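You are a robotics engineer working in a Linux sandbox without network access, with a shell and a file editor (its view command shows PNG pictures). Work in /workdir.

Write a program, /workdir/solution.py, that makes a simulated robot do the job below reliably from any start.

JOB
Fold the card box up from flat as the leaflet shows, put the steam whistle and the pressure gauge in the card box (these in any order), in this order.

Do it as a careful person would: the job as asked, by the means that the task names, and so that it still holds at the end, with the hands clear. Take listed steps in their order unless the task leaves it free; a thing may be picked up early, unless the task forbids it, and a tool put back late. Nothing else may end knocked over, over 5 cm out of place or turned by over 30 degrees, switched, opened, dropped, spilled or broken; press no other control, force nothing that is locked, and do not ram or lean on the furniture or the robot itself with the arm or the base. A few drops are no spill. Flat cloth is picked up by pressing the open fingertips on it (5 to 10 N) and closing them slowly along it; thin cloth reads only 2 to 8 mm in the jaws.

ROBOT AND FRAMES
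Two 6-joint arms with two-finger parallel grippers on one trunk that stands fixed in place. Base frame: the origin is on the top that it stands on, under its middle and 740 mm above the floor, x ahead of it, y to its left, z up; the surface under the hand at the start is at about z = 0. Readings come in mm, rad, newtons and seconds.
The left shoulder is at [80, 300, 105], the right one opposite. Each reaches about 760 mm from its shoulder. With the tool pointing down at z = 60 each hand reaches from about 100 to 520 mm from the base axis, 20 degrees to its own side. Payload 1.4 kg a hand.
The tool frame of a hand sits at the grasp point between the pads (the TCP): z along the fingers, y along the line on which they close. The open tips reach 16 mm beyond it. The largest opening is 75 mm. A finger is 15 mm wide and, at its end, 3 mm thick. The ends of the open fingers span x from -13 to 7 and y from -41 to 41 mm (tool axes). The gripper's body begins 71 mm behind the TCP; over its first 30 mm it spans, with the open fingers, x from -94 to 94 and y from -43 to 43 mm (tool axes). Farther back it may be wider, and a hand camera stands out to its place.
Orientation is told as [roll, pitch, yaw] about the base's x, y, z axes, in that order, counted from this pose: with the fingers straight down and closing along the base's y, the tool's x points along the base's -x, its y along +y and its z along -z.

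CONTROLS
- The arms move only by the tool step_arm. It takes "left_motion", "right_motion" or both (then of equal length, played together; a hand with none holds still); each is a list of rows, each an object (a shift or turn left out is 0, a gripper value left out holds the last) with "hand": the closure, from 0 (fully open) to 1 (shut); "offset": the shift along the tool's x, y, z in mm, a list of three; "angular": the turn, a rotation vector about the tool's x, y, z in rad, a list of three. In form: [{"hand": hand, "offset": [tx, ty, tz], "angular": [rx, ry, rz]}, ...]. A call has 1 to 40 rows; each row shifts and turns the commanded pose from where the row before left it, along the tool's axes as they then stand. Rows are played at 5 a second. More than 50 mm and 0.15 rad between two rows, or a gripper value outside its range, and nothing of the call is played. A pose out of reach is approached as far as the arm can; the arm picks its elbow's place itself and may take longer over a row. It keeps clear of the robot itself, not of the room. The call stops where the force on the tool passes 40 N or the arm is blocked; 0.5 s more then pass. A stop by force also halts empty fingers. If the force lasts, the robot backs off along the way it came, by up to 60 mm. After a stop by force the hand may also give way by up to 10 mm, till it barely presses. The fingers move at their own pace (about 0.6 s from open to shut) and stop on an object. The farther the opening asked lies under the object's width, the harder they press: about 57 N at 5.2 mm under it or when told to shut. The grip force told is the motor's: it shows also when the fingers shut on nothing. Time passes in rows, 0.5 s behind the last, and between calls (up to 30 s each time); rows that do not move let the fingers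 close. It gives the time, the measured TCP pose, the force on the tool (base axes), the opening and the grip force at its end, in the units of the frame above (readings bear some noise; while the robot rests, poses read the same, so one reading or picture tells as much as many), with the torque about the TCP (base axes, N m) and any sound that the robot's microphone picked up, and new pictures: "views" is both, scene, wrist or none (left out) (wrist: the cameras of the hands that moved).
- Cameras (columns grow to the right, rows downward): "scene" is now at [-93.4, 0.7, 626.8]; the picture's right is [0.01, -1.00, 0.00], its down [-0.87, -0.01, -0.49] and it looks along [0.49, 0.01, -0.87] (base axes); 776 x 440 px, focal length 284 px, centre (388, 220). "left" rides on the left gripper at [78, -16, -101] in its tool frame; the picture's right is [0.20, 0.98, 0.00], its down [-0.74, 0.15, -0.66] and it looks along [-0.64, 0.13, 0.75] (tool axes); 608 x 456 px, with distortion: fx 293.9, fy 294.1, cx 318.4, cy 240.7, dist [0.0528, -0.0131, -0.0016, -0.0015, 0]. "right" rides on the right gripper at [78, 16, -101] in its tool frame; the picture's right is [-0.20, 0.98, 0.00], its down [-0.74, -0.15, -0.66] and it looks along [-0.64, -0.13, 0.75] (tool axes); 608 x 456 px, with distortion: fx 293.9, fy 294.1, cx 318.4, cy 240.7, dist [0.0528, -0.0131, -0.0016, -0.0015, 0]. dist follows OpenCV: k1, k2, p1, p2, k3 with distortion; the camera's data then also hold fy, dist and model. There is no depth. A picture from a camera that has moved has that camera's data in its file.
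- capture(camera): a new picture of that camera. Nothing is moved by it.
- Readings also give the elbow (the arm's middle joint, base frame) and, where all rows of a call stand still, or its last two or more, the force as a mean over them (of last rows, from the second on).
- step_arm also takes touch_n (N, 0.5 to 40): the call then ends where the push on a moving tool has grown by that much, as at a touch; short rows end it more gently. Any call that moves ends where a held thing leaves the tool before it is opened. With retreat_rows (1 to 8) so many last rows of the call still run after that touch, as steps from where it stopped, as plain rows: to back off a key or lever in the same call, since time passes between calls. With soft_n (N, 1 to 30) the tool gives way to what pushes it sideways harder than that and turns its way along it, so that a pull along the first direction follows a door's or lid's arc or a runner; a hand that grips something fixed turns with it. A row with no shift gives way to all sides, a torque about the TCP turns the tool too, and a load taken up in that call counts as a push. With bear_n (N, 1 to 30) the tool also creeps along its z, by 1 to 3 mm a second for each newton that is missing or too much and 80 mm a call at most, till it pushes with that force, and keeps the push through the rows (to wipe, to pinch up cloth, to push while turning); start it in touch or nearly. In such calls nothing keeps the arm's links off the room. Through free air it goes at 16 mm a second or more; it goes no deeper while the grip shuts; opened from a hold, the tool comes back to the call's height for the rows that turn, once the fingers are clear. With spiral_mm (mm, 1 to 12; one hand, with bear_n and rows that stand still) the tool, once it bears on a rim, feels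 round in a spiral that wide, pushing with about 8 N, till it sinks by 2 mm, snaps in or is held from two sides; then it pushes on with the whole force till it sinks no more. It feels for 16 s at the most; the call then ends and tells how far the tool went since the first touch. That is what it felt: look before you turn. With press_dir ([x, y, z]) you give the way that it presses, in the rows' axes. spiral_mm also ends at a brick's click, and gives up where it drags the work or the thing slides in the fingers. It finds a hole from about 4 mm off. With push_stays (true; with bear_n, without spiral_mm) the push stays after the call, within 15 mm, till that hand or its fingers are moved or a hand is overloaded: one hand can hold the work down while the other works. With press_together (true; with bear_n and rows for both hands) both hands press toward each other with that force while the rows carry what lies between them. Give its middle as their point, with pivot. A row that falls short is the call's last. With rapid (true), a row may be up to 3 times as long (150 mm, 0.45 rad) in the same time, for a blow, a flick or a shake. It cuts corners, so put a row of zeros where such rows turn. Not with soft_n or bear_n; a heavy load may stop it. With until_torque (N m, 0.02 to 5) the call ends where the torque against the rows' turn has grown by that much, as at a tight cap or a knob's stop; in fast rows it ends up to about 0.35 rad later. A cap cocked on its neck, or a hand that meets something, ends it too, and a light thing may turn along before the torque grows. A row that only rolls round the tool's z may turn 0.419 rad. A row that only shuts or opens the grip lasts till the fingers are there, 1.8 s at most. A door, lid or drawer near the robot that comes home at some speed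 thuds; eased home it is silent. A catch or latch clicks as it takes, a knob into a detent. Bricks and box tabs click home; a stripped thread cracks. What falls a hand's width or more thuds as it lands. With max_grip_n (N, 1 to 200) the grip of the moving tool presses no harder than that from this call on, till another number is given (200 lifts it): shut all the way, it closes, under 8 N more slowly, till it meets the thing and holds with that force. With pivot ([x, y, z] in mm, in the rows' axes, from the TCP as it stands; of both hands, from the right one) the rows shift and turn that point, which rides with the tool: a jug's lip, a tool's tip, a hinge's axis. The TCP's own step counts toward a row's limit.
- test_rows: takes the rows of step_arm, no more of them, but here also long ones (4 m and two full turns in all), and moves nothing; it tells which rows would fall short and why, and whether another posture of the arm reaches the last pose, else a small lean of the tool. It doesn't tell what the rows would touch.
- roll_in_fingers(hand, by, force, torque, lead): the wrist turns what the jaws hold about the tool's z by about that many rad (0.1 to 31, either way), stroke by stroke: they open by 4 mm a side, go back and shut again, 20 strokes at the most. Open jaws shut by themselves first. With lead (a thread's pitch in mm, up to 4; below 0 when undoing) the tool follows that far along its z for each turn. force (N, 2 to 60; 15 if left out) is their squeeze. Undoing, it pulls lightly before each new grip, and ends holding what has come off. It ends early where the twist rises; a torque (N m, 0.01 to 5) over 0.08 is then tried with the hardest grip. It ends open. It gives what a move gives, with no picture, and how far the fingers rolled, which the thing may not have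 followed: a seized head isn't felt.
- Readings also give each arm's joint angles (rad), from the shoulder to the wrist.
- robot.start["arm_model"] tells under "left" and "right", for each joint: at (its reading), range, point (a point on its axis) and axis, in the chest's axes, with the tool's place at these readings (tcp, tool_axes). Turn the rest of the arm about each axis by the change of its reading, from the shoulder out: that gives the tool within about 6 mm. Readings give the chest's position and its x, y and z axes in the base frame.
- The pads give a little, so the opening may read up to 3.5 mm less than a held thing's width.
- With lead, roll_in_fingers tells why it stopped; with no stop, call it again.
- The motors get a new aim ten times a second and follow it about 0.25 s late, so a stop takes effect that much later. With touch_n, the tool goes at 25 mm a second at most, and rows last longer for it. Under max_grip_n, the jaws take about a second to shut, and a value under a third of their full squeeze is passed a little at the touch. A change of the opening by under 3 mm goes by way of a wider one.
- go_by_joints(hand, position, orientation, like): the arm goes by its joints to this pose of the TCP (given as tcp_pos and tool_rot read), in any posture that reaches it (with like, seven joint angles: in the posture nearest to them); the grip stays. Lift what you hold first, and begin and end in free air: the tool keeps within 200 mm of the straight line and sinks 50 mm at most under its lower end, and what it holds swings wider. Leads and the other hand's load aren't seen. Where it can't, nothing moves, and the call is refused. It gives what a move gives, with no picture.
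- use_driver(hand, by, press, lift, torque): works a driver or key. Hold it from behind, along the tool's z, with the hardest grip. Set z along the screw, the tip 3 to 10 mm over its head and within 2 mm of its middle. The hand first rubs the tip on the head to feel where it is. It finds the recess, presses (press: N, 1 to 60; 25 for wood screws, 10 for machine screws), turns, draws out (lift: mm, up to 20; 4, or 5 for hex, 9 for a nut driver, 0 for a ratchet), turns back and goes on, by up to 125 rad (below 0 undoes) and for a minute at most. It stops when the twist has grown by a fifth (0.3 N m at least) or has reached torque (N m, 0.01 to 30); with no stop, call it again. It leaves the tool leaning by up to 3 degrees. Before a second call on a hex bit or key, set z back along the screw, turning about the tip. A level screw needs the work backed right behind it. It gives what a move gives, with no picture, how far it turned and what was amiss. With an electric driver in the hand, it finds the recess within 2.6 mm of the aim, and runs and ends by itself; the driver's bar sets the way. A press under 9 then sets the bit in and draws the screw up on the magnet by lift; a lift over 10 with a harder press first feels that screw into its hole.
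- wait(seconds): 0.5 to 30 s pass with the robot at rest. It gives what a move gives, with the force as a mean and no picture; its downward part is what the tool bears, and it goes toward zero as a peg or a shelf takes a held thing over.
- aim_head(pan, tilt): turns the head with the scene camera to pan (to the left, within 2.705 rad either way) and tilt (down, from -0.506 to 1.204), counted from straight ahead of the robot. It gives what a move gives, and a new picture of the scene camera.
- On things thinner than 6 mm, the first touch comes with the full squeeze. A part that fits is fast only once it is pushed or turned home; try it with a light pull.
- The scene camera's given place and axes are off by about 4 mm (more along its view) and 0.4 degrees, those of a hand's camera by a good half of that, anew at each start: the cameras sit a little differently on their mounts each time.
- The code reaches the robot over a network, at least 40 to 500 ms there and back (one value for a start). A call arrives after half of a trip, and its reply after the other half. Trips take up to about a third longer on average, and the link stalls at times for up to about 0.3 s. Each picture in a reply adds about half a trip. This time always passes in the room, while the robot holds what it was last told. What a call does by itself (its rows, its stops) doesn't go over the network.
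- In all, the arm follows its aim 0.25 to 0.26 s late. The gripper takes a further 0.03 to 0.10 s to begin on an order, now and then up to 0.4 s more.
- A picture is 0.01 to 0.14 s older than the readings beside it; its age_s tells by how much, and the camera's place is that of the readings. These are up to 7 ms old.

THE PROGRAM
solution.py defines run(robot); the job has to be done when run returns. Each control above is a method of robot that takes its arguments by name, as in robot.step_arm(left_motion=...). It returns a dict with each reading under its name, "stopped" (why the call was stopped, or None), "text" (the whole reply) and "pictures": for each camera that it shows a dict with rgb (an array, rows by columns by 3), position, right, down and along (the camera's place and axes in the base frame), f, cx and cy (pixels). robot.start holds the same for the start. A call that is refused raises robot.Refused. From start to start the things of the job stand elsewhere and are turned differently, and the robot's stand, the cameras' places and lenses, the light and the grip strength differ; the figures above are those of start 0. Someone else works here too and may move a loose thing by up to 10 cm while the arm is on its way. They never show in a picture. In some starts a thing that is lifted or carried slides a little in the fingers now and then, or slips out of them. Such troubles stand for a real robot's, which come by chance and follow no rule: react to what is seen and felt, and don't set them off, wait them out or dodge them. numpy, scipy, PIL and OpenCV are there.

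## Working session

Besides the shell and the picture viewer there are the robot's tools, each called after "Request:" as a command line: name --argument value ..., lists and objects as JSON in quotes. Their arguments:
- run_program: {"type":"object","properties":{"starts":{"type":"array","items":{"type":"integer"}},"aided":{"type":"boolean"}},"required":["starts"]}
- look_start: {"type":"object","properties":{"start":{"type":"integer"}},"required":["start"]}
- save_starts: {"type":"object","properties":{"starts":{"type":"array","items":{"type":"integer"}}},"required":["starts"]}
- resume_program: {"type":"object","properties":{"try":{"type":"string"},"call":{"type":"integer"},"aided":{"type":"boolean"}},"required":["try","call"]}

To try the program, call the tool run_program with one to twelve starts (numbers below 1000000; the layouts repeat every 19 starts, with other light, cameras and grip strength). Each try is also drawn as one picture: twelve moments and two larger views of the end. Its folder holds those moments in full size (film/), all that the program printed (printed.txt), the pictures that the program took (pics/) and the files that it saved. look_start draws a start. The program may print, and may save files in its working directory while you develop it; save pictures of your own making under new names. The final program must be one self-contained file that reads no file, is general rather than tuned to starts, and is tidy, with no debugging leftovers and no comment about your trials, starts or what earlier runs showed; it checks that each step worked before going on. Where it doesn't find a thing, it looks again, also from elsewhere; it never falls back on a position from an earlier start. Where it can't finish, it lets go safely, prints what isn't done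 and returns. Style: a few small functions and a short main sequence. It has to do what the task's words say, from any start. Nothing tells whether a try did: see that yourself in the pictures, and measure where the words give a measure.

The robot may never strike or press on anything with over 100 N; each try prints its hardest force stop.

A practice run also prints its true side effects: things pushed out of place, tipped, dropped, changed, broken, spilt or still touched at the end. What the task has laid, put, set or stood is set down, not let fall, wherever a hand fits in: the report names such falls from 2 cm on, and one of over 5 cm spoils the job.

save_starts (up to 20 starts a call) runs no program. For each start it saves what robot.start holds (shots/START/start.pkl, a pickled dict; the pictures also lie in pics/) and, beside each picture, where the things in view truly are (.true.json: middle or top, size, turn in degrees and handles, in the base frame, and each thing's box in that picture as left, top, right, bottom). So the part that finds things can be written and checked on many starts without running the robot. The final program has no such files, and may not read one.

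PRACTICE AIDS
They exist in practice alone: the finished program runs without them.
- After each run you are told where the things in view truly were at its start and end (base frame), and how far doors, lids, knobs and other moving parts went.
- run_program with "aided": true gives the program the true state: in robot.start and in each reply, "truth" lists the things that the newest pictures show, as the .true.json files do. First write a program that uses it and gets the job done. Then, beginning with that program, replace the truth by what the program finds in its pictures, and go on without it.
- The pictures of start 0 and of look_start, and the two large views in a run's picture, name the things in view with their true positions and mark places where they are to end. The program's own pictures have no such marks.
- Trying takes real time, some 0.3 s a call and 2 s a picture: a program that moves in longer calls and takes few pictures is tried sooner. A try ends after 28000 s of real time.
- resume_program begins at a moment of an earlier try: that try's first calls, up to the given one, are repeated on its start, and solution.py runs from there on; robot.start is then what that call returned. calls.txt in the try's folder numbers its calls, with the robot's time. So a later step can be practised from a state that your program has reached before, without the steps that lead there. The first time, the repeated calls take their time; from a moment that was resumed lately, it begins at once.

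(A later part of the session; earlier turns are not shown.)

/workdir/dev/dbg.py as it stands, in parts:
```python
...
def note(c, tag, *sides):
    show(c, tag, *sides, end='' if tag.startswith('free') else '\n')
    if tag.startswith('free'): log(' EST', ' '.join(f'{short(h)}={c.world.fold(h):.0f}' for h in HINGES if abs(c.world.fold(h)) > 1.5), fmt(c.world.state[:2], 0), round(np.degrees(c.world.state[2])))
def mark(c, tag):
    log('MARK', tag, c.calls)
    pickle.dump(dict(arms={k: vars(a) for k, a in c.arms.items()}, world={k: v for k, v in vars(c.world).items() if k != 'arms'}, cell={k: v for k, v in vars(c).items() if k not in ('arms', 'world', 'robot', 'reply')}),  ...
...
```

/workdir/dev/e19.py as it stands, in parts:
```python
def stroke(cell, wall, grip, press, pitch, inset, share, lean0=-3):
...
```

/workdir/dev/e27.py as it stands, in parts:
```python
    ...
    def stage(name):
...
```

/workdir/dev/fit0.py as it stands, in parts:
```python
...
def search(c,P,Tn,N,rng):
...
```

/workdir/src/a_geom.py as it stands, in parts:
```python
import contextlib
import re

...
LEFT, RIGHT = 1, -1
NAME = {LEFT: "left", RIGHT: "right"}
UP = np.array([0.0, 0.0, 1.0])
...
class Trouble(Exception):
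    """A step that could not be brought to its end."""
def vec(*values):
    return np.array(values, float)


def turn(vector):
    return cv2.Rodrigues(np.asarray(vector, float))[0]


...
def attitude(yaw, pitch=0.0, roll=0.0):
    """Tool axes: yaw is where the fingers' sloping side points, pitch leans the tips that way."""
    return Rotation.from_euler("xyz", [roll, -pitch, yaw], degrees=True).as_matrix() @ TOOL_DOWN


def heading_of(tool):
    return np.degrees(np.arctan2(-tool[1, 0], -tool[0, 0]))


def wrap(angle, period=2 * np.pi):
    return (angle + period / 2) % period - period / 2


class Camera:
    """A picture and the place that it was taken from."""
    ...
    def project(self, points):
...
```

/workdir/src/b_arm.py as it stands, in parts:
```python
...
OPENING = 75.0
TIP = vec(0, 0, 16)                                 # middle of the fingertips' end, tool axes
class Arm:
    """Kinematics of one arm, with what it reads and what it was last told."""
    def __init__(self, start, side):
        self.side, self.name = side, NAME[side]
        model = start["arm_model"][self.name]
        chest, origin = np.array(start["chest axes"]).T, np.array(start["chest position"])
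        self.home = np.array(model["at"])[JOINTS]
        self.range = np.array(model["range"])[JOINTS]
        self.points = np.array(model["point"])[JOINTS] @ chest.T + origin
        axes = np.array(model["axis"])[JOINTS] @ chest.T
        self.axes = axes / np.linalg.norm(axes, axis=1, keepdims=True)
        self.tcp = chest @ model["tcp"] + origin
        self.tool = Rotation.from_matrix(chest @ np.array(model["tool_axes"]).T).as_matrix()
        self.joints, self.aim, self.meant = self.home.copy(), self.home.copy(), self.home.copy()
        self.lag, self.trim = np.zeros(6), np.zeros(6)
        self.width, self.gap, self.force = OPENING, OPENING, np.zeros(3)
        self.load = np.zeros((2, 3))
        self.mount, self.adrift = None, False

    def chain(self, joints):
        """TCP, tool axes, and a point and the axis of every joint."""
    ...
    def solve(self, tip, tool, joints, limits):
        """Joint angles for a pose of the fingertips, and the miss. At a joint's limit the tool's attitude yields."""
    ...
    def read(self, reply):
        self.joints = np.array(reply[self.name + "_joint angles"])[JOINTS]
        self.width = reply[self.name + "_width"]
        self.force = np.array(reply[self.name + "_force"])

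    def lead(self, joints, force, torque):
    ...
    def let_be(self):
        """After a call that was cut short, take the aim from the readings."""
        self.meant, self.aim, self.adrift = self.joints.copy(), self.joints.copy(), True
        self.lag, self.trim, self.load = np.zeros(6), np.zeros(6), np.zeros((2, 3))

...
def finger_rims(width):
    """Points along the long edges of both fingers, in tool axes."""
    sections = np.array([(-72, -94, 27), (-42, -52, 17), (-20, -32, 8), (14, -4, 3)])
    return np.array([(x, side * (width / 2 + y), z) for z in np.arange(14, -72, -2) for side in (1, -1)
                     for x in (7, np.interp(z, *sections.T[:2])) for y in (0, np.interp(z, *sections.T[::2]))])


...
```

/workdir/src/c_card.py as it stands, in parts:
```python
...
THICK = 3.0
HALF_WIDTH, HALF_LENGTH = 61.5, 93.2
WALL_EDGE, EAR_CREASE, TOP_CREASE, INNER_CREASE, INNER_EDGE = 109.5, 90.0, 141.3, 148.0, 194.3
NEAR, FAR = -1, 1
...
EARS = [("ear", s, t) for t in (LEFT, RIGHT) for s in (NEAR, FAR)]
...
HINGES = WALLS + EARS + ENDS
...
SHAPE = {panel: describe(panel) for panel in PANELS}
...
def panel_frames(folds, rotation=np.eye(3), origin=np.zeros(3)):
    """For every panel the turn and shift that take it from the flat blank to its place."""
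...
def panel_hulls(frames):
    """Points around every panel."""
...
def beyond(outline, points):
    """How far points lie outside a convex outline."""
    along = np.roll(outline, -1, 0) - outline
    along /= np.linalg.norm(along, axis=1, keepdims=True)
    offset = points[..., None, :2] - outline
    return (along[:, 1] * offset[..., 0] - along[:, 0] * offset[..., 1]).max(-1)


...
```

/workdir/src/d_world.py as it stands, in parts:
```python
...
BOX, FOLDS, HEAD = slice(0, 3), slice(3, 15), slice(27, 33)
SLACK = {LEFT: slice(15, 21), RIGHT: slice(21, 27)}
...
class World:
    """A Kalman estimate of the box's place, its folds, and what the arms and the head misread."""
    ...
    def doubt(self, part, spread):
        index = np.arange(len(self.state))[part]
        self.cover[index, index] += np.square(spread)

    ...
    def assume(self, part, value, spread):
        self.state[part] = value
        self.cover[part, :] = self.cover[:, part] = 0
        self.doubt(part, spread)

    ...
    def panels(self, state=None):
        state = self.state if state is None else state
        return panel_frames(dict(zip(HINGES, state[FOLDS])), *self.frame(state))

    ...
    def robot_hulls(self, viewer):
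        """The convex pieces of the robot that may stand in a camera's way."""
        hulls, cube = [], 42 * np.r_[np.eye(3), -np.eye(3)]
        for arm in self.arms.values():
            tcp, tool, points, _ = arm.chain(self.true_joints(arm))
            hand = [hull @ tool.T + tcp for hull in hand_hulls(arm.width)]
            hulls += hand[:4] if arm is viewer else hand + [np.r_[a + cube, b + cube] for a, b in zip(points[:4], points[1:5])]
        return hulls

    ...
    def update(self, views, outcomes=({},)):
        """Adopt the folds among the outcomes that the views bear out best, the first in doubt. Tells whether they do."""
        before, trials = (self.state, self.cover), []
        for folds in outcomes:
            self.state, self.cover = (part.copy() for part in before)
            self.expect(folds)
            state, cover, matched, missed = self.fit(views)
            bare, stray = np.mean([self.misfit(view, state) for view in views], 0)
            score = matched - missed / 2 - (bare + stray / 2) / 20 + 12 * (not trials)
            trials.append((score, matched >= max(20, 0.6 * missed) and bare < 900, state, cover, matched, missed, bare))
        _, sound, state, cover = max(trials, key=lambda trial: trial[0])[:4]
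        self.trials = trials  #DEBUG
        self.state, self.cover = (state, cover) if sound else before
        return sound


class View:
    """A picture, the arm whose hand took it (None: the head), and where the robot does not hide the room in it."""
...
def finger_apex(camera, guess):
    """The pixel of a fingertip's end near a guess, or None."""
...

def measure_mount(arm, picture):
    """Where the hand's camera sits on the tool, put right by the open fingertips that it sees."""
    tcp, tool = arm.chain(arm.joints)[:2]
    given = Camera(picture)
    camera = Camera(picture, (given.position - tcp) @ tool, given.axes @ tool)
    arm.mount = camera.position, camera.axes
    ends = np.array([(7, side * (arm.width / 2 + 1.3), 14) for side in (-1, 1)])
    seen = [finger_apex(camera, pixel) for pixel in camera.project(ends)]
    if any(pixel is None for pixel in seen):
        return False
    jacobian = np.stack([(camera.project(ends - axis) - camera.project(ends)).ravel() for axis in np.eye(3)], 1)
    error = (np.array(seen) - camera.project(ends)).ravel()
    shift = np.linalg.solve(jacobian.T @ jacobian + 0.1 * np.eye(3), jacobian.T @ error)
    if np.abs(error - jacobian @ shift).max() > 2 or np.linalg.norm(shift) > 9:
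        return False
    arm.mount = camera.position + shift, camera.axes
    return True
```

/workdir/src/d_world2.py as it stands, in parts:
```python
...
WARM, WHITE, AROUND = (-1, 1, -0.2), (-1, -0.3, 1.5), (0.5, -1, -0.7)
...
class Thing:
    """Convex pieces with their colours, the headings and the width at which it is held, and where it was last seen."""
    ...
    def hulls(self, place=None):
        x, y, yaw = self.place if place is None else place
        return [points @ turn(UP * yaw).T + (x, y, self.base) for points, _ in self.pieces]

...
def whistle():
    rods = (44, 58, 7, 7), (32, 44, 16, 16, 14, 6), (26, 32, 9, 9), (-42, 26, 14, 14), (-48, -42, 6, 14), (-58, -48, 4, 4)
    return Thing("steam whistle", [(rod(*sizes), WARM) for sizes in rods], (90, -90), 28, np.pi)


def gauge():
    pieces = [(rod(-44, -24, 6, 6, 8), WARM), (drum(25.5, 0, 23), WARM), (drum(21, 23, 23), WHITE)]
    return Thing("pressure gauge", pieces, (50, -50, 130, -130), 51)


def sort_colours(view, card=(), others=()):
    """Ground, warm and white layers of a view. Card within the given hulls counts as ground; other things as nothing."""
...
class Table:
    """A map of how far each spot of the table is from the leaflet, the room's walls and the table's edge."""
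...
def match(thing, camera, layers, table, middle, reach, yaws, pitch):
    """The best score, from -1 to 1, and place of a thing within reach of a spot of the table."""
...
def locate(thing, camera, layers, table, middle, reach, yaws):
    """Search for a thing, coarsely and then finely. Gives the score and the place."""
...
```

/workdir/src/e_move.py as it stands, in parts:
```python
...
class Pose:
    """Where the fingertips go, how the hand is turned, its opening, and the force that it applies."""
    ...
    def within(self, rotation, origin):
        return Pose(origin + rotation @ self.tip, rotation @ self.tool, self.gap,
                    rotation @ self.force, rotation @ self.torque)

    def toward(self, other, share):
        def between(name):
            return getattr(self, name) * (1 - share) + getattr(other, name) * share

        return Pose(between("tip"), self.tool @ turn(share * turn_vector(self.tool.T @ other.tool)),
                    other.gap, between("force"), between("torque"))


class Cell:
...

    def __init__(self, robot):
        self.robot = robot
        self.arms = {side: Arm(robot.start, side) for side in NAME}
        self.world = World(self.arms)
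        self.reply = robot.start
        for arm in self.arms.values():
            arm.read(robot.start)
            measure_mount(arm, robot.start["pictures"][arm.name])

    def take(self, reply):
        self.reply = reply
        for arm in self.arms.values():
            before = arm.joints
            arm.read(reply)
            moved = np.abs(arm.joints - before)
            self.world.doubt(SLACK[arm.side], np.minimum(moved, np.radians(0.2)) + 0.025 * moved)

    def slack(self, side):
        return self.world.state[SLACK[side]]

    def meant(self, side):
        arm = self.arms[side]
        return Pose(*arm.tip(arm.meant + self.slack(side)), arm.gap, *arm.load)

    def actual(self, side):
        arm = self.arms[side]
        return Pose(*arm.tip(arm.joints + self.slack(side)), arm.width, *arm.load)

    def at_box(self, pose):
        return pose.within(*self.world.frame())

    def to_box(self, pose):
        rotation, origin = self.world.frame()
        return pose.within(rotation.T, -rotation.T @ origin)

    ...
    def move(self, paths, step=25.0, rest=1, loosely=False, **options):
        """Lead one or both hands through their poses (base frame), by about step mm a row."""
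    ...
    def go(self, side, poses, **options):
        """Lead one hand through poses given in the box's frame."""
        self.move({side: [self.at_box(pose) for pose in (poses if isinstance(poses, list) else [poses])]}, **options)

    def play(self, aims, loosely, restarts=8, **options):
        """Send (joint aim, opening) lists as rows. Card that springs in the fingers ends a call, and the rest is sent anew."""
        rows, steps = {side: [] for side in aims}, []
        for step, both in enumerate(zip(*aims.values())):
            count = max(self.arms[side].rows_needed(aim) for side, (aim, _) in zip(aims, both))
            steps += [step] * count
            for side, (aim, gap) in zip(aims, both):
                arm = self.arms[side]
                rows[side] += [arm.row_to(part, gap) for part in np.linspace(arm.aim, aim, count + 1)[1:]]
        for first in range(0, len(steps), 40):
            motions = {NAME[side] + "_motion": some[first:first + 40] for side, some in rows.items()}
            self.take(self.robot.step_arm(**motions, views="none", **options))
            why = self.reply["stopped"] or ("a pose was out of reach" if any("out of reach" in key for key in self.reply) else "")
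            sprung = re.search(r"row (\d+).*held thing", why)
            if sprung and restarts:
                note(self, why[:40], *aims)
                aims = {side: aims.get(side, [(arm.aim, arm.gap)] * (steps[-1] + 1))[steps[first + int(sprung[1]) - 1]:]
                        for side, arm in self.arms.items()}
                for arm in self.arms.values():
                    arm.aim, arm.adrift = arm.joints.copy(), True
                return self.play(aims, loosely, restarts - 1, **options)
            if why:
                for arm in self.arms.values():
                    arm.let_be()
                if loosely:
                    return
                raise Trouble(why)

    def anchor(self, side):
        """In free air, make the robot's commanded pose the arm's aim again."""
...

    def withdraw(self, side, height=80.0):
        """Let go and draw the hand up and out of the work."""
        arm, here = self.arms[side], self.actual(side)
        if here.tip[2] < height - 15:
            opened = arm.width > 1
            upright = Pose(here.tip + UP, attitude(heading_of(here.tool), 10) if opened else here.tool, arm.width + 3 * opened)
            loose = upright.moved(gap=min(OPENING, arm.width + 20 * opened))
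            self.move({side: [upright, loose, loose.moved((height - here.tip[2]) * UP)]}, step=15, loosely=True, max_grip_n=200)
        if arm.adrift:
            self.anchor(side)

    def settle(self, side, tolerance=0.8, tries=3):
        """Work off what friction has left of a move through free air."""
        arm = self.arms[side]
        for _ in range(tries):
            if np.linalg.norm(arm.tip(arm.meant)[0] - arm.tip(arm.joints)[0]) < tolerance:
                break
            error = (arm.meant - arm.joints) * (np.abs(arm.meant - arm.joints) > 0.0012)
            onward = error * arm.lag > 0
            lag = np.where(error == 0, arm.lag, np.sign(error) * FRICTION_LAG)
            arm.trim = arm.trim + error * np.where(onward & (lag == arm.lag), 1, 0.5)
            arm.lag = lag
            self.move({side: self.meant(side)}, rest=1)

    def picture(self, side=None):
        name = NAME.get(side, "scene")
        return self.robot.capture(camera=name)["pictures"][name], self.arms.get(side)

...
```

View /tmp/m.png

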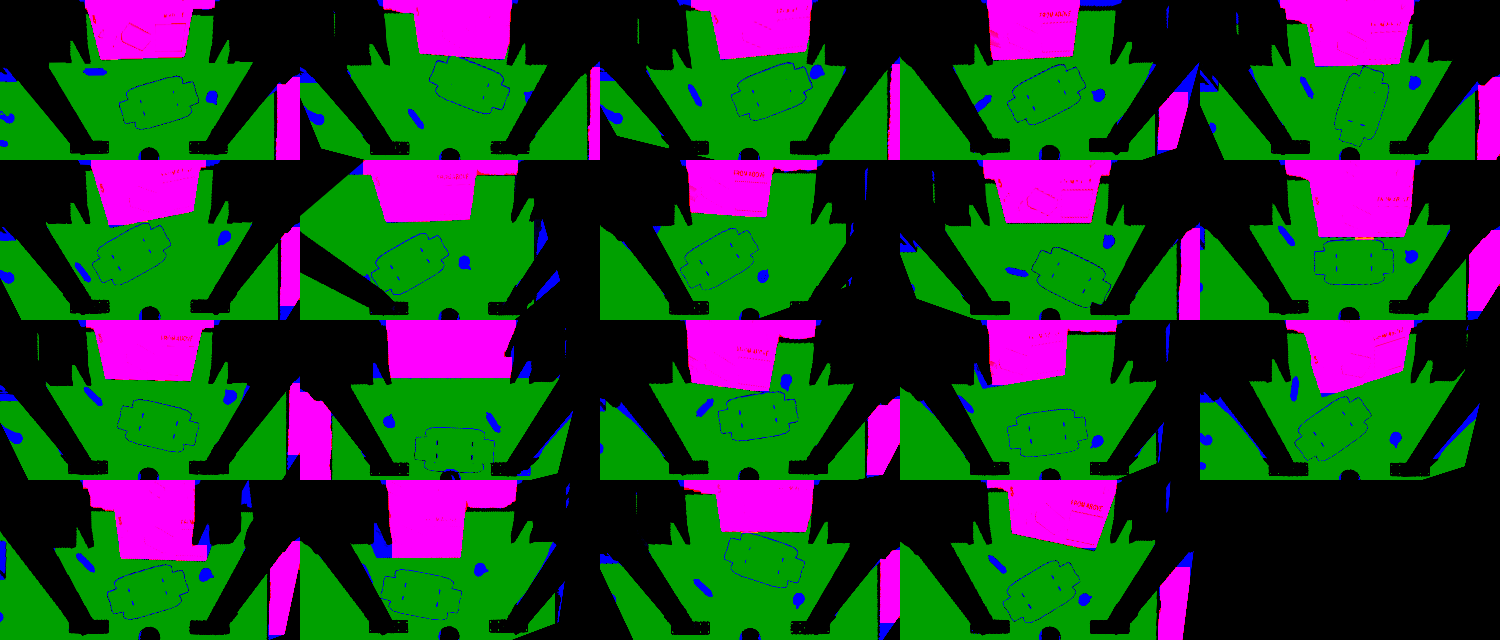

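```bash
cd /workdir && python3 - <<'P'
s=open('src/d_world.py').read()
old=s[s.index("def measure_mount"):]
new='''def correct_mount(arm, picture):
    """Put the place of a hand's camera on the tool right by the open fingertips that it sees. Tells whether it could."""
    camera = Camera(picture, *arm.mount)
    ends = np.array([(7, side * (arm.width / 2 + 1.3), 14) for side in (-1, 1)])
    seen = [finger_apex(camera, pixel) for pixel in camera.project(ends)]
    if any(pixel is None for pixel in seen):
        return False
    jacobian = np.stack([(camera.project(ends - axis) - camera.project(ends)).ravel() for axis in np.eye(3)], 1)
    error = (np.array(seen) - camera.project(ends)).ravel()
    shift = np.linalg.solve(jacobian.T @ jacobian + 0.1 * np.eye(3), jacobian.T @ error)
    if np.abs(error - jacobian @ shift).max() > 2 or np.linalg.norm(shift) > 9:
        return False
    arm.mount = camera.position + shift, camera.axes
    return True


'''
s=s.replace(old,new)
s=s.replace('''        before, trials = (self.state, self.cover), []
''','''        self.doubt(FOLDS, np.where(np.abs(self.state[FOLDS]) > 3, 2, 0.2))
        before, trials = (self.state, self.cover), []
''')
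open('src/d_world.py','w').write(s)
s=open('src/b_arm.py').read()
s=s.replace('''        self.width, self.gap, self.force = OPENING, OPENING, np.zeros(3)
        self.load = np.zeros((2, 3))
        self.mount, self.adrift = None, False
''','''        self.gap, self.load, self.adrift = OPENING, np.zeros((2, 3)), False
        self.read(start)
        (tcp, tool), camera = self.chain(self.joints)[:2], Camera(start["pictures"][self.name])
        self.mount, self.mount_checked = ((camera.position - tcp) @ tool, camera.axes @ tool), False
''').replace("self.joints, self.aim, self.meant = self.home.copy(), self.home.copy(), self.home.copy()","self.aim, self.meant = self.home.copy(), self.home.copy()")
s=s.replace('''        self.force = np.array(reply[self.name + "_force"])
''','''        self.force = np.array(reply[self.name + "_force"])  #DEBUG
''')
open('src/b_arm.py','w').write(s)

s=open('src/e_move.py').read()
old=s[s.index("    def __init__(self, robot)"):s.index("    def slack(self")]
new='''    def __init__(self, robot):
        self.robot = robot
        self.arms = {side: Arm(robot.start, side) for side in NAME}
        self.world, self.table, self.things = World(self.arms), Table(), (whistle(), gauge())
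        self.work_place = vec(262, 0, 0)      # x, y and yaw of the box where both arms reach all its creases
        self.holder, self.carrier, self.clicks = None, None, 0
        self.reply = robot.start  #DEBUG

    def take(self, reply):
        self.reply = reply  #DEBUG
        self.clicks += str(reply.get("heard")).count("click")
        for arm in self.arms.values():
            before = arm.joints
            arm.read(reply)
            moved = np.abs(arm.joints - before)
            self.world.doubt(SLACK[arm.side], np.minimum(moved, np.radians(0.2)) + 0.025 * moved)
        return reply

'''
s=s.replace(old,new)
old=s[s.index("            self.take(self.robot.step_arm"):s.index("                note(self, why")]
new='''            reply = self.take(self.robot.step_arm(**motions, views="none", **options))
            why = reply["stopped"] or next((key for key in reply if "out of reach" in key), "")
            sprung = re.search(r"row (\\d+).*held thing", why)
            if sprung and restarts and not self.carrier:
'''
s=s.replace(old,new)
s=s.replace('''                for arm in self.arms.values():
                    arm.let_be()
''','''                note(self, "STOP " + why[:70], *aims)
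                for arm in self.arms.values():
                    arm.let_be()
''')
old=s[s.index("    def withdraw"):s.index("    def settle")]
new='''    def withdraw(self, side, height=80.0, opening=OPENING):
        """Let go and draw the hand up and out of the work."""
        arm, here = self.arms[side], self.actual(side)
        if here.tip[2] < height - 15:
            opened = arm.width > 1
            upright = Pose(here.tip + UP, attitude(heading_of(here.tool), 10) if opened else here.tool, arm.width + 3 * opened)
            loose = upright.moved(gap=opening * opened)
            self.move({side: [upright, loose, loose, loose.moved((height - here.tip[2]) * UP)]}, step=15, loosely=True, max_grip_n=200)
        if arm.adrift:
            self.anchor(side)
        if side == self.holder:
            self.holder = None

    def route(self, side, goal, height, early_height=None):
        """Poses that bring a hand over the table to a goal, around its shoulder and turned the way its wrist allows."""
        start, shoulder = self.meant(side), self.arms[side].points[0] * (1, 1, 0)

        def bearing(pose):
            azimuth = np.degrees(np.arctan2(*(pose.tip - shoulder)[1::-1]))
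            return np.radians(azimuth + wrap(heading_of(pose.tool) - azimuth, 360))

        swing, path = bearing(goal) - bearing(start), []
        keep_off = min(200, *(np.hypot(*(pose.tip - shoulder)[:2]) for pose in (start, goal)))
        for share in np.linspace(0, 1, 7):
            pose = start.toward(goal.moved(tool=turn(-UP * swing) @ goal.tool), share)
            out = (pose.tip - shoulder) * (1, 1, 0)
            least = np.interp(np.hypot(*(goal.tip - pose.tip)[:2]), (220, 280), (height, early_height or height))
            tip = shoulder + out * max(1, keep_off / np.linalg.norm(out)) + UP * max(pose.tip[2], least)
            path.append(Pose(tip, turn(UP * swing * share) @ pose.tool, goal.gap if share else start.gap))
        return path + [goal]

    def travel(self, goals, height=90.0, early_height=None):
        self.move({side: self.route(side, goal, height, early_height) for side, goal in goals.items()}, step=40)

'''
s=s.replace(old,new)
old=s[s.index("    def picture"):]
new='''    def view(self, side=None):
        """A new picture from a hand's camera, or from the head's."""
        name, arm = NAME.get(side, "scene"), self.arms.get(side)
        picture = self.robot.capture(camera=name)["pictures"][name]
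        if arm and not arm.mount_checked and arm.width > 65:
            arm.mount_checked = correct_mount(arm, picture)
        return View(self.world, picture, arm)

    def find_box(self, views, outcomes=({},)):
        """Search the whole table, in the last of the views, for the box as it is folded now."""
        frames = panel_frames({**dict(zip(HINGES, self.world.state[FOLDS])), **outcomes[0]})
        box = Thing("card box", [(hull, WARM) for hull in panel_hulls(frames)])
        score, place = locate(box, views[-1].camera, sort_colours(views[-1]), Table(), vec(320, 0), vec(240, 400),
                              self.world.state[2] + np.radians(np.arange(-90, 90, 10)))
        note(self, f"find_box {score:.2f} {place.round(2)}")
        if score > 0.3:
            self.world.assume(BOX, place, vec(8, 8, 0.05))
        return score > 0.3 and self.world.update(views, outcomes)

    def look(self, *sides, outcomes=({},)):
        """Bring the estimate of the box up to date from the named hands' cameras (None: the head's)."""
        views, before = [self.view(side) for side in sides], self.world.state[:2].copy()
        if not self.world.update(views, outcomes):
            views += [] if sides[-1] is None else [self.view()]
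            if not (self.world.update(views, outcomes) or self.find_box(views, outcomes)):
                raise Trouble("the box cannot be made out")
        if np.linalg.norm(self.world.state[:2] - before) > 30:
            raise Trouble("the box has moved")

    def find(self, thing, views, reach=None):
        """Bring a thing's place up to date, within reach of the last one or anywhere. Tells whether it was seen."""
        middle, reach = (vec(330, 0), vec(250, 570)) if reach is None else (thing.place, reach)
        card, found = panel_hulls(self.world.panels()), []
        others = [hull for other in self.things if other is not thing and other.place is not None for hull in other.hulls()]
        for view in views:
            layers = sort_colours(view, card, others if np.ndim(reach) == 0 else ())
            found.append((*locate(thing, view.camera, layers, self.table, middle, reach, np.radians(np.arange(0, 360, 10))), view, layers))
        score, place, view, layers = max(found, key=lambda result: result[0])
        note(self, f"find {thing.name[-5:]} {[round(f[0], 2) for f in found]} {place[:2].round()} {np.degrees(place[2]):.0f}")
        if score > 0.5:
            thing.place = place
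            if view.arm:
                fit_height(thing, view.camera, layers, self.table)
        return score > 0.5


'''
s=s.replace(old,new)
open('src/e_move.py','w').write(s)

s=open('src/d_world2.py').read()
s+='''def fit_height(thing, camera, layers, table):
    """Slide a thing along the line of sight to where its size fits a near picture best."""
    spot, yaws, found = vec(*thing.place[:2], thing.base), thing.place[2] + np.radians([-3, -1, 0, 1, 3]), []
    for thing.base in spot[2] + np.arange(-12, 13, 3.0):
        middle = spot + (camera.position - spot) * (thing.base - spot[2]) / (camera.position[2] - spot[2])
        score, place = match(thing, camera, layers, table, middle, 4, yaws, 0.7)
        found.append((score - (thing.base / 60) ** 2, thing.base, place))
    _, thing.base, thing.place = max(found, key=lambda result: result[0])


'''
open('src/d_world2.py','w').write(s)
P
cat > src/f_fold.py <<'P'
# ---------------------------------------------------------------- folding
# Poses are given in the box's frame. Every stroke gives the folds that it expects to have left.

INNER, OUTER = -1, 1             # the two fingers, as they stand to a crease
END_SHAPES = [(0, 0, 0), (0, 7, 7), (18, 7, 10), (35, 8, 13), (52, 30, 40), (52, 50, 66), (90, 80, 100)]


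def set_after(bend):
    """The angle that a crease springs back to."""
    return max(0.0, 0.6 * (bend - 15))


def end_folds(side, angles):
    return {(part, side): angle for part, angle in zip(("outer", "top", "inner"), angles)}


def park(cell, *sides):
    for side in sides:
        cell.withdraw(side)
        cell.travel({side: Pose((300, 290 * side, 110), attitude(-30 * side, 10), cell.arms[side].gap)})


def holding(side, along):
    """Shut fingers on the floor, leaning away from the other hand."""
    return Pose((-6, side * along, THICK), attitude(0, 10, -20 * side))


def slide(cell):
    """Press both hands on the card and slide it toward the work place, turning it by 35 degrees at most."""
    here, target = cell.world.state[BOX].copy(), cell.work_place
    swing = np.clip(target[2] - here[2], -0.6, 0.6)
    middle, back = vec(np.clip(target[0] + 10 - here[0], -25, 25), 0, THICK), turn(-UP * (here[2] + swing / 2))

    def hands(place, height=0.0, press=0.0):
        frame = turn(UP * place[2]), vec(*place[:2], height)
        if max(map(cell.world.fold, EARS)) > 30:
            poses = {side: holding(side, 45).within(*frame) for side in NAME}
        else:
            poses = {side: Pose(frame[0] @ back @ (middle + (0, 98 * side, 0)) + frame[1], attitude(-80 * side, 22)) for side in NAME}
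        return {side: pose.moved(force=-press * UP) for side, pose in poses.items()}

    def lead(stages, **options):
        cell.move({side: [stage[side] for stage in stages] for side in NAME}, **options)

    cell.travel(hands(here, 80), 80)
    cell.look(LEFT, RIGHT, None)
    lead([hands(cell.world.state[BOX], 15)])
    cell.look(LEFT, RIGHT)
    here = cell.world.state[BOX].copy()
    there = vec(*target[:2], here[2] + swing)
    lead([hands(here), hands(here, 0, 7)], step=6, rest=0)
    cell.world.state[BOX] = there
    cell.world.doubt(BOX, vec(8, 8, 0.05))
    lead([hands(place, 0, 7) for place in np.linspace(here, there, 5)], step=12)
    ahead, way = hands(there, 0, 7), {side: hands(there)[side].tip - hands(here)[side].tip for side in NAME}
    goal = {side: hands(there)[side].tip + way[side] * min(1, 7 / (np.linalg.norm(way[side]) + 0.1)) for side in NAME}
    for _ in range(4):
        short = {side: (goal[side] - cell.actual(side).tip) * (1, 1, 0) for side in NAME}
        if max(np.linalg.norm(rest) for rest in short.values()) < 2.5:
            break
        ahead = {side: ahead[side].moved(short[side]) for side in NAME}
        lead([ahead], step=8)
    lead([hands(there, 0, 5), hands(there), hands(there, 80)], step=20)
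    cell.look(LEFT, RIGHT, None)
    note(cell, "free slid")


def misplaced(cell, tolerance):
    return (np.abs(cell.world.state[BOX] - cell.work_place) > tolerance).any()


def put_in_place(cell):
    for _ in range(6):
        if not misplaced(cell, (10, 25, 0.07)):
            break
        try:
            slide(cell)
        except Trouble:
            note(cell, "trouble")
            recover(cell, RIGHT)
    park(cell, LEFT, RIGHT)


def hold_down(cell, side):
    """Press the floor on the table with one hand."""
    spot = holding(side, 45 if cell.world.fold(("outer", side)) > 25 else 55)
    cell.travel({side: cell.at_box(spot.moved(vec(0, 20 * side, 80)))}, 83)
    cell.look(side)
    cell.go(side, [spot.moved(10 * UP), spot, spot.moved(force=-21 * UP)], step=12)
    cell.holder = side


def recover(cell, side, shapes=()):
    """Take both hands off the box and see how it stands."""
    cell.withdraw(side)
    cell.withdraw(-side)
    cell.world.doubt(BOX, vec(10, 10, 0.05))
    try:
        cell.look(LEFT, RIGHT, None, outcomes=[{}, *shapes])
    except Trouble:
        note(cell, "trouble")
        park(cell, side, -side)
        with contextlib.suppress(Trouble):
            cell.look(LEFT, RIGHT, None, outcomes=[{}, *shapes])
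    note(cell, "free recovered")


def work(cell, side, aim, done, stroke, shapes, tries=4, held=True):
    """Repeat a hand's stroke till its aim is seen to be reached, the other hand holding the box."""
    for _ in range(tries):
        if done():
            return
        try:
            if misplaced(cell, (40, 50, 0.2)):
                park(cell, side, -side)
                put_in_place(cell)
            if held and cell.holder != -side:
                park(cell, *([-side, side] if cell.holder == side else []))
                hold_down(cell, -side)
            expected = stroke()
            cell.world.doubt(BOX, vec(3, 3, 0.025) * (1 if held else 2))
            cell.look(side, None, outcomes=[expected, *shapes])
            note(cell, "free " + aim[:12])
        except Trouble:
            note(cell, "trouble")
            recover(cell, side, shapes)
    if not done():
        raise Trouble(f"{aim} would not fold")


class Crease:
    """A level crease of the box, and poses of a hand whose fingers close across it."""

    def __init__(self, side, point, out, heading, flap, clear):
        self.side, self.point, self.out, self.heading = side, vec(*point), vec(*out), heading
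        self.flap, self.clear = flap, clear

    def pose(self, inset, lean, span, pitch, press=0.0, gap=None):
        """The inner finger's tip on the card inside the crease, the tips leaning outward by lean and span apart."""
        tool = turn(np.cross(self.out, UP) * np.radians(lean)) @ attitude(self.heading, np.interp(lean, (0, 40), (min(pitch, 6), pitch)))
        offset = (self.out * np.cos(np.radians(lean)) + UP * np.sin(np.radians(lean))) * span / 2
        return Pose(self.point - inset * self.out + offset, tool, span if gap is None else gap, -press * UP, np.cross(offset, press * UP))


def take_edge(cell, crease, angle, pitch, inset, span):
    """Come down across a crease and shut the fingers till the outer one has the flap's edge."""
    side, wide = crease.side, crease.pose(inset, -3, span + 9, pitch)
    cell.go(side, [wide.moved(crease.clear * UP), wide.moved(14 * UP)])
    cell.look(side)
    cell.go(side, wide.moved(4 * UP), step=5)
    cell.settle(side)
    if angle < 15:
        cell.look(side)
    cell.go(side, [wide, wide.moved(force=-12 * UP), crease.pose(inset, -3, span, pitch, 12, 0)], step=4, rest=6, max_grip_n=3)


def fork(cell, crease, angle, lean, pitch, inset):
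    """One finger holds the card down inside a crease; the other takes the flap's edge and rolls it up.

    A flap that already stands steeply slides in between the fingers and is laid over further.
    Gives the angle that the flap was bent to.
    """
    side, arm = crease.side, cell.arms[crease.side]
    press, grip = (28, 16) if angle < 15 else (18, 12)
    span = inset + crease.flap * np.cos(np.radians(angle + 3)) + THICK / 2 * np.sin(np.radians(angle))

    def pose(lean, span, press=0.0, gap=None, inset=inset):
        return crease.pose(inset, lean, span, pitch, press, gap)

    take_edge(cell, crease, angle, pitch, inset, span)
    firm = pose(-3, arm.width, press, 0)
    cell.go(side, firm.moved(torque=firm.torque / 3), max_grip_n=6, rest=0)
    cell.go(side, firm.moved(torque=firm.torque / 3), max_grip_n=grip, rest=2)
    for parts in np.array_split(np.linspace(-3, lean, 5)[1:], 1 if angle < 15 else 4):
        slid, held = np.clip((span - arm.width - 15) / 3, 0, 6), arm.width
        cell.go(side, [pose(part, held - 1 - (part - parts[0]) / 7, np.interp(part, (15, 40), (press, 12)), 0, inset - slid)
                       for part in parts], step=14, rest=0, max_grip_n=grip)
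    note(cell, f"rolled {lean}", side)
    if angle < 20 and arm.width < span - 20:
        cell.withdraw(side, crease.clear + 10, arm.width + 20)
        return angle
    for part in (lean, lean + 6):
        pinched = pose(part, max(arm.width - 4, 3), 10, 0, 4 if arm.width < 25 else inset)
        if angle < 20 or arm.width > (38 if part == lean else 25) or cell.reach(side, [cell.at_box(pinched)])[1] > 2:
            break
        cell.go(side, pinched, step=6, rest=1, max_grip_n=22)
        lean = part
    held = arm.width
    if held < 25:
        cell.go(side, [pose(part, held, 8, 0, 4) for part in (lean - 15, lean - 30, 0)]
                + [pose(0, 30, 0, None, 8), pose(0, 40, 0, None, 12).moved(65 * UP)], step=15, max_grip_n=10)
        return 90 + lean - 1.2 * held
    cell.go(side, [pose(lean, span, 10) for span in np.arange(held + 4, held + 18, 4)]
            + [pose(lean, held + 16), pose(lean / 2, 70).moved(20 * UP), pose(0, 70).moved(crease.clear * UP)], step=15)
    return angle + 1.2 * (lean + 3)


def come_over(cell, side, pose):
    """Bring a hand to a pose above the box, clear of its flaps, unless it is about there."""
    here = cell.to_box(cell.meant(side))
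    if np.hypot(*(here.tip - pose.tip)[:2]) > 40 or abs(wrap(heading_of(here.tool) - heading_of(pose.tool), 360)) > 30:
        cell.travel({side: cell.at_box(pose)}, pose.tip[2])


def raise_wall(cell, wall):
    hinge, angle = ("wall", wall), cell.world.fold(("wall", wall))
    crease = Crease(RIGHT, (wall * HALF_WIDTH, 0, THICK), (wall, 0, 0), 90, WALL_EDGE - HALF_WIDTH, 45)
    come_over(cell, RIGHT, crease.pose(0, 0, 70, 10).moved(72 * UP))
    bend = fork(cell, crease, angle, 30 if angle < 3 else 40, 6 if wall == FAR else 25, 13 if angle < 15 else 10)
    return {hinge: max(angle, set_after(bend))}


def lift_end(cell, side):
    """Bend the tip of an end flap off the table, so that a finger can get under it."""
    middle, hinges = (TOP_CREASE + INNER_CREASE) / 2, (("top", side), ("inner", side))
    crease = Crease(side, (0, side * middle, THICK), (0, side, 0), 0, INNER_EDGE - middle, 62)
    come_over(cell, side, crease.pose(-20, 0, 70, 10).moved(87 * UP))
    bend = fork(cell, crease, sum(map(cell.world.fold, hinges)), 34, 5, 9)
    return {hinge: max(cell.world.fold(hinge), bend / 8) for hinge in hinges}


def against(frame, panel, point, tool, way):
    """The pose in which shut fingers that come along a way just touch a panel's outer face near a point of it."""
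    rotation, origin = frame
    tip, rim = rotation @ point + origin, (finger_rims(0) - TIP) @ tool.T
    for _ in range(3):
        local = (tip + rim - origin) @ rotation
        local = local[beyond(SHAPE[panel][3], local) < 1]
        if len(local):
            tip = tip - way * local[:, 2].max() / (way @ rotation[:, 2])
    return Pose(tip, tool)


def behind_wall(wall, side, angle, back=0.0, push=0.0):
    """The shut fingers on a long wall's outer face."""
    hinge = "wall", wall
    frame = panel_frames({hinge: angle})[hinge]
    way = frame[0][:, 2]
    tool = turn(np.radians([0, wall * np.interp(angle, (70, 130), (20, 0)), 0])) @ attitude(-90 * side, 12)
    point = vec(wall * (HALF_WIDTH + np.interp(angle, (50, 90, 135), (36, 32, 38))), 62 * side, 0)
    return against(frame, hinge, point, tool, way).moved(-back * way, force=push * way)


def lay_down(cell, wall, side):
    """Press a long wall over on the floor, so that it springs back to upright."""
    hinge = "wall", wall
    cell.travel({side: cell.at_box(behind_wall(wall, side, cell.world.fold(hinge), 12).moved(50 * UP))}, 70)
    cell.look(side)
    start = cell.world.fold(hinge)
    cell.go(side, behind_wall(wall, side, start, 12), step=15, rest=0)
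    cell.go(side, [behind_wall(wall, side, angle, 0, np.interp(angle, (70, 132), (0, 7))) for angle in np.linspace(start, 132, 6)], step=6)
    fix = np.zeros(3)
    for reached, angle, push in ((135, 142, 12), (142, 150, 18), (150, 158, 26)):
        fix[:2] += 0.6 * (behind_wall(wall, side, reached).tip - cell.to_box(cell.actual(side)).tip)[:2]
        cell.go(side, behind_wall(wall, side, angle, 0, push).moved(fix), step=4, rest=2)
    note(cell, "laid", side)
    clear = behind_wall(wall, side, 85, 10)
    cell.go(side, [behind_wall(wall, side, angle, 0, push) for angle, push in ((145, 10), (130, 6), (115, 3), (100, 0), (85, 0))]
            + [clear, clear.moved(50 * UP)], step=10)
    return {hinge: 88, **{("ear", wall, end): -30 for end in NAME}}


def straighten(cell, wall, side):
    """Nudge a long wall that has sagged outward back to upright."""
    hinge = "wall", wall
    start = min(cell.world.fold(hinge), 85)
    clear = behind_wall(wall, side, start, 12)
    cell.go(side, [Pose((0, 170 * side, 125), attitude(-45 * side, 10)), clear.moved(55 * UP)])
    cell.look(side)
    cell.go(side, clear, step=15, rest=0)
    cell.go(side, [behind_wall(wall, side, start), behind_wall(wall, side, 97, 0, 2)], step=5, rest=3)
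    cell.go(side, [clear, clear.moved(55 * UP)], step=15)
    cell.look(side, outcomes=[{hinge: 89}])
    note(cell, "free straight")


def fold_ear(cell, hinge, bend=163.0):
    """Sweep an ear inward with the shut fingers, past the angle that it is to keep."""
    _, wall, side = hinge

    def behind(angle, back=0.0):
        frame = panel_frames({("wall", wall): cell.world.fold(("wall", wall)), hinge: angle})[hinge]
        way = frame[0][:, 2] * (1, 1, 0) / np.linalg.norm(frame[0][:2, 2])
        point = vec(wall * (HALF_WIDTH + 13), side * (EAR_CREASE + np.interp(angle, (-30, 0, 45, 100), (36, 42, 42, 37))), 0)
        heading = side * (np.clip(105 - angle, 0, 45) if wall == NEAR else np.interp(angle, (15, 90, 120), (-75, 0, 35)))
        tilt = np.interp(angle, (40, 90, 140), (-8, -2, 5) if wall == NEAR else (4, -10, -33))
        tool = turn(np.radians([-12 * side * np.clip(angle / 40, 0, 1), tilt, 0])) @ attitude(heading)
        return against(frame, hinge, point, tool, way).moved(-back * way, force=way * np.interp(angle, (110, 160), (0, 1)))

    cell.go(side, behind(cell.world.fold(hinge), 14).moved(55 * UP))
    cell.look(side)
    start, rest = cell.world.fold(hinge), set_after(bend) - 3
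    cell.go(side, [behind(start, 14).moved(45 * UP), behind(start, 14)], step=15, rest=0)
    cell.go(side, [behind(angle) for angle in np.linspace(start, bend, 14)], step=9, rest=3)
    cell.go(side, [behind(angle) for angle in np.arange(bend, rest, -15)] + [behind(rest, 6), behind(rest, 6).moved(55 * UP)], step=12)
    return {hinge: rest}


def at_end(side, out, height, lean, span, press=0.0, push=0.0, gap=None, finger=OUTER):
    """One fingertip at a distance out from an end's crease, the tips leaning toward the box."""
    across = vec(0, side * np.cos(np.radians(lean)), -np.sin(np.radians(lean)))
    tip = vec(np.interp(out, (0, 100), (-8, 12)), side * (HALF_LENGTH + out), height) - finger * across * span / 2
    return Pose(tip, attitude(0, 0, -side * lean), span if gap is None else gap, (0, -side * push, -press))


def raise_end(cell, side):
    """Slide the lower finger under an end flap and swing the flap up."""
    def pose(out, height, lean=50, press=0.0):
        return at_end(side, out, height, lean, 36, press)

    cell.go(side, [Pose((0, 200 * side, 80), attitude(0, 10), 36), pose(115, 55, 20), pose(115, 20)])
    cell.look(side)
    cell.go(side, [pose(112, 2), pose(112, 2, press=3)], step=6)
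    cell.go(side, pose(92, 2, press=2), step=5)
    cell.go(side, [pose(88, 14), pose(80, 36), pose(64, 60), pose(40, 78, 45), pose(8, 86, 40), pose(-14, 80, 40), pose(-30, 68, 40)], step=12)
    cell.go(side, [pose(-10, 80, 40), pose(20, 76, 45), pose(50, 62), pose(85, 45), pose(115, 40)], step=20)
    return end_folds(side, (35, 8, 13))


def roll_over(cell, side):
    """Stand the outer wall up with one finger and roll the inner wall over it and down with the other."""
    pose = functools.partial(at_end, side)
    push = 5 if cell.world.fold(("top", side)) + cell.world.fold(("inner", side)) > 60 else 1
    cell.go(side, [Pose((10, 200 * side, 125), attitude(0, 10)), pose(125, 50, 52, 28)])
    cell.look(side)
    cell.go(side, [pose(125, 22, 52, 28), pose(85, 22, 52, 28), pose(54, 36, 54, 40), pose(20, 36, 54, 52)], step=15, rest=0, max_grip_n=200)
    cell.go(side, pose(2, 33, 45, 46, 2, push), step=8, rest=2)
    cell.go(side, [pose(2, 27, 27, 44, 5, push), pose(2, 23, 11, 37, 5, 1)], step=8)
    note(cell, "over", side)
    cell.go(side, pose(2, 9, 0, 35, 2), step=6)
    note(cell, "low", side)
    cell.go(side, [pose(2, 8, lean, span) for lean, span in ((-1, 28), (-2, 22), (-3, 16))], step=8, rest=2)


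def tuck(cell, side):
    """Pinch the double wall and drag the inner one down till its tabs click. Gives how far off the wall was felt."""
    pose, shift = functools.partial(at_end, side), np.zeros(3)
    for grip, press, wipe in ((10, 24, 8), (6, 18, 12), (15, 30, 10), (8, 24, 14)):
        cell.go(side, pose(2, 13, -5, 10, gap=0).moved(shift), step=8, rest=6, max_grip_n=22)
        note(cell, "seat", side)
        shift[1] = cell.to_box(cell.actual(side)).tip[1] - side * EAR_CREASE
        if not cell.clicks:
            cell.go(side, pose(2, 12, -5, 10, 2, gap=0).moved(shift), rest=3, max_grip_n=grip)
            cell.go(side, pose(2, 4, -5, 10, press, gap=0).moved(shift), step=4, rest=3, max_grip_n=grip)
            note(cell, f"drag {grip}", side)
        if not cell.clicks:
            finger = [pose(-8, height, -4, 18, press, -push, finger=INNER).moved(shift)
                      for height, press, push in ((12, 0, 0), (20, 0, 0), (20, 0, wipe), (6, wipe, wipe))]
            cell.go(side, finger, step=4, rest=2, max_grip_n=200)
            note(cell, f"wipe {wipe}", side)
        if cell.clicks:
            break
        cell.go(side, [pose(5, 8, -4, 18).moved(shift), pose(5, 13, -4, 18).moved(shift)], step=6)
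    return shift


def press_home(cell, side, shift):
    """Press down on the top of a double wall, over its inner crease."""
    for along in (87, 90):
        spot = Pose(shift + (-8, side * along, 52), attitude(-25 * side))
        cell.go(side, [spot.moved(25 * UP, gap=cell.arms[side].gap), spot.moved(15 * UP), spot.moved(6 * UP)], step=10, rest=3)
        cell.settle(side)
        cell.go(side, spot.moved(force=-8 * UP), step=4, rest=2)
        spot.tip[2] = cell.to_box(cell.actual(side)).tip[2]
        note(cell, "top", side)
        if spot.tip[2] > 45:
            cell.go(side, spot.moved(force=-29 * UP), step=4, rest=3)
        note(cell, "home", side)
        missed = cell.to_box(cell.actual(side)).tip[2] < 43
        cell.go(side, [spot, spot.moved(35 * UP)], step=10)
        if not missed:
            break


def close_end(cell, side):
    for wall in (NEAR, FAR):
        if cell.world.fold(("wall", wall)) < 88.5:
            straighten(cell, wall, side)
    roll_over(cell, side)
    shift = tuck(cell, side)
    poses = (2, 9, 0, 10, 0, 0, cell.arms[side].gap), (8, 10, 0, 22), (14, 12, 0, 36), (28, 14, 10, 62), (34, 80, 10, 70)
    cell.go(side, [at_end(side, *pose).moved(shift) for pose in poses], step=10, max_grip_n=200)
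    if cell.clicks:
        press_home(cell, side, shift)
    return end_folds(side, (90, 86, 94) if cell.clicks else (52, 50, 64))


def stand_walls(cell):
    fold, side = cell.world.fold, RIGHT
    for wall in (FAR, NEAR):
        hinge = "wall", wall
        work(cell, side, "a long wall", lambda: fold(hinge) > 45, lambda: raise_wall(cell, wall),
             [{hinge: angle} for angle in range(0, 90, 17)], 14, held=False)
    park(cell, side)
    put_in_place(cell)
    for wall in (FAR, NEAR):
        hinge = "wall", wall
        work(cell, side, "a long wall", lambda: fold(hinge) > 83, lambda: lay_down(cell, wall, side),
             [{hinge: angle, **{("ear", wall, end): ears for end in NAME}} for angle, ears in ((50, 0), (70, 0), (70, -25), (85, -10))])


def ready_end(cell, side):
    """Lift an end flap's tip and fold the two ears of that end in."""
    fold = cell.world.fold
    work(cell, side, "an end flap", lambda: fold(("top", side)) + fold(("inner", side)) > 7, lambda: lift_end(cell, side),
         [end_folds(side, shape) for shape in END_SHAPES[:3]], 8)
    for wall in (NEAR, FAR):
        hinge = "ear", wall, side
        work(cell, side, "an ear", lambda: fold(hinge) > 72, lambda: fold_ear(cell, hinge),
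             [{hinge: angle} for angle in (-35, -5, 25, 55, 85)])


def finish_end(cell, side):
    fold, shapes, cell.clicks = cell.world.fold, [end_folds(side, shape) for shape in END_SHAPES], 0
    work(cell, side, "an end wall", lambda: fold(("outer", side)) > 22, lambda: raise_end(cell, side), shapes)
    work(cell, side, "an inner wall", lambda: cell.clicks and fold(("outer", side)) > 82, lambda: close_end(cell, side), shapes, 5)


def fold_box(cell):
    put_in_place(cell)
    stand_walls(cell)
    mark(cell, "walls")
    for side in (RIGHT, LEFT):
        ready_end(cell, side)
    mark(cell, "ears")
    for side in (LEFT, RIGHT):
        finish_end(cell, side)
    park(cell, RIGHT, LEFT)
    mark(cell, "folded")


P
sed -i 's/^import re$/import functools\nimport re/' src/a_geom.py; head -8 src/a_geom.py
```

```text
import contextlib
import functools
import re

import cv2
import numpy as np
from scipy.spatial.transform import Rotation
```

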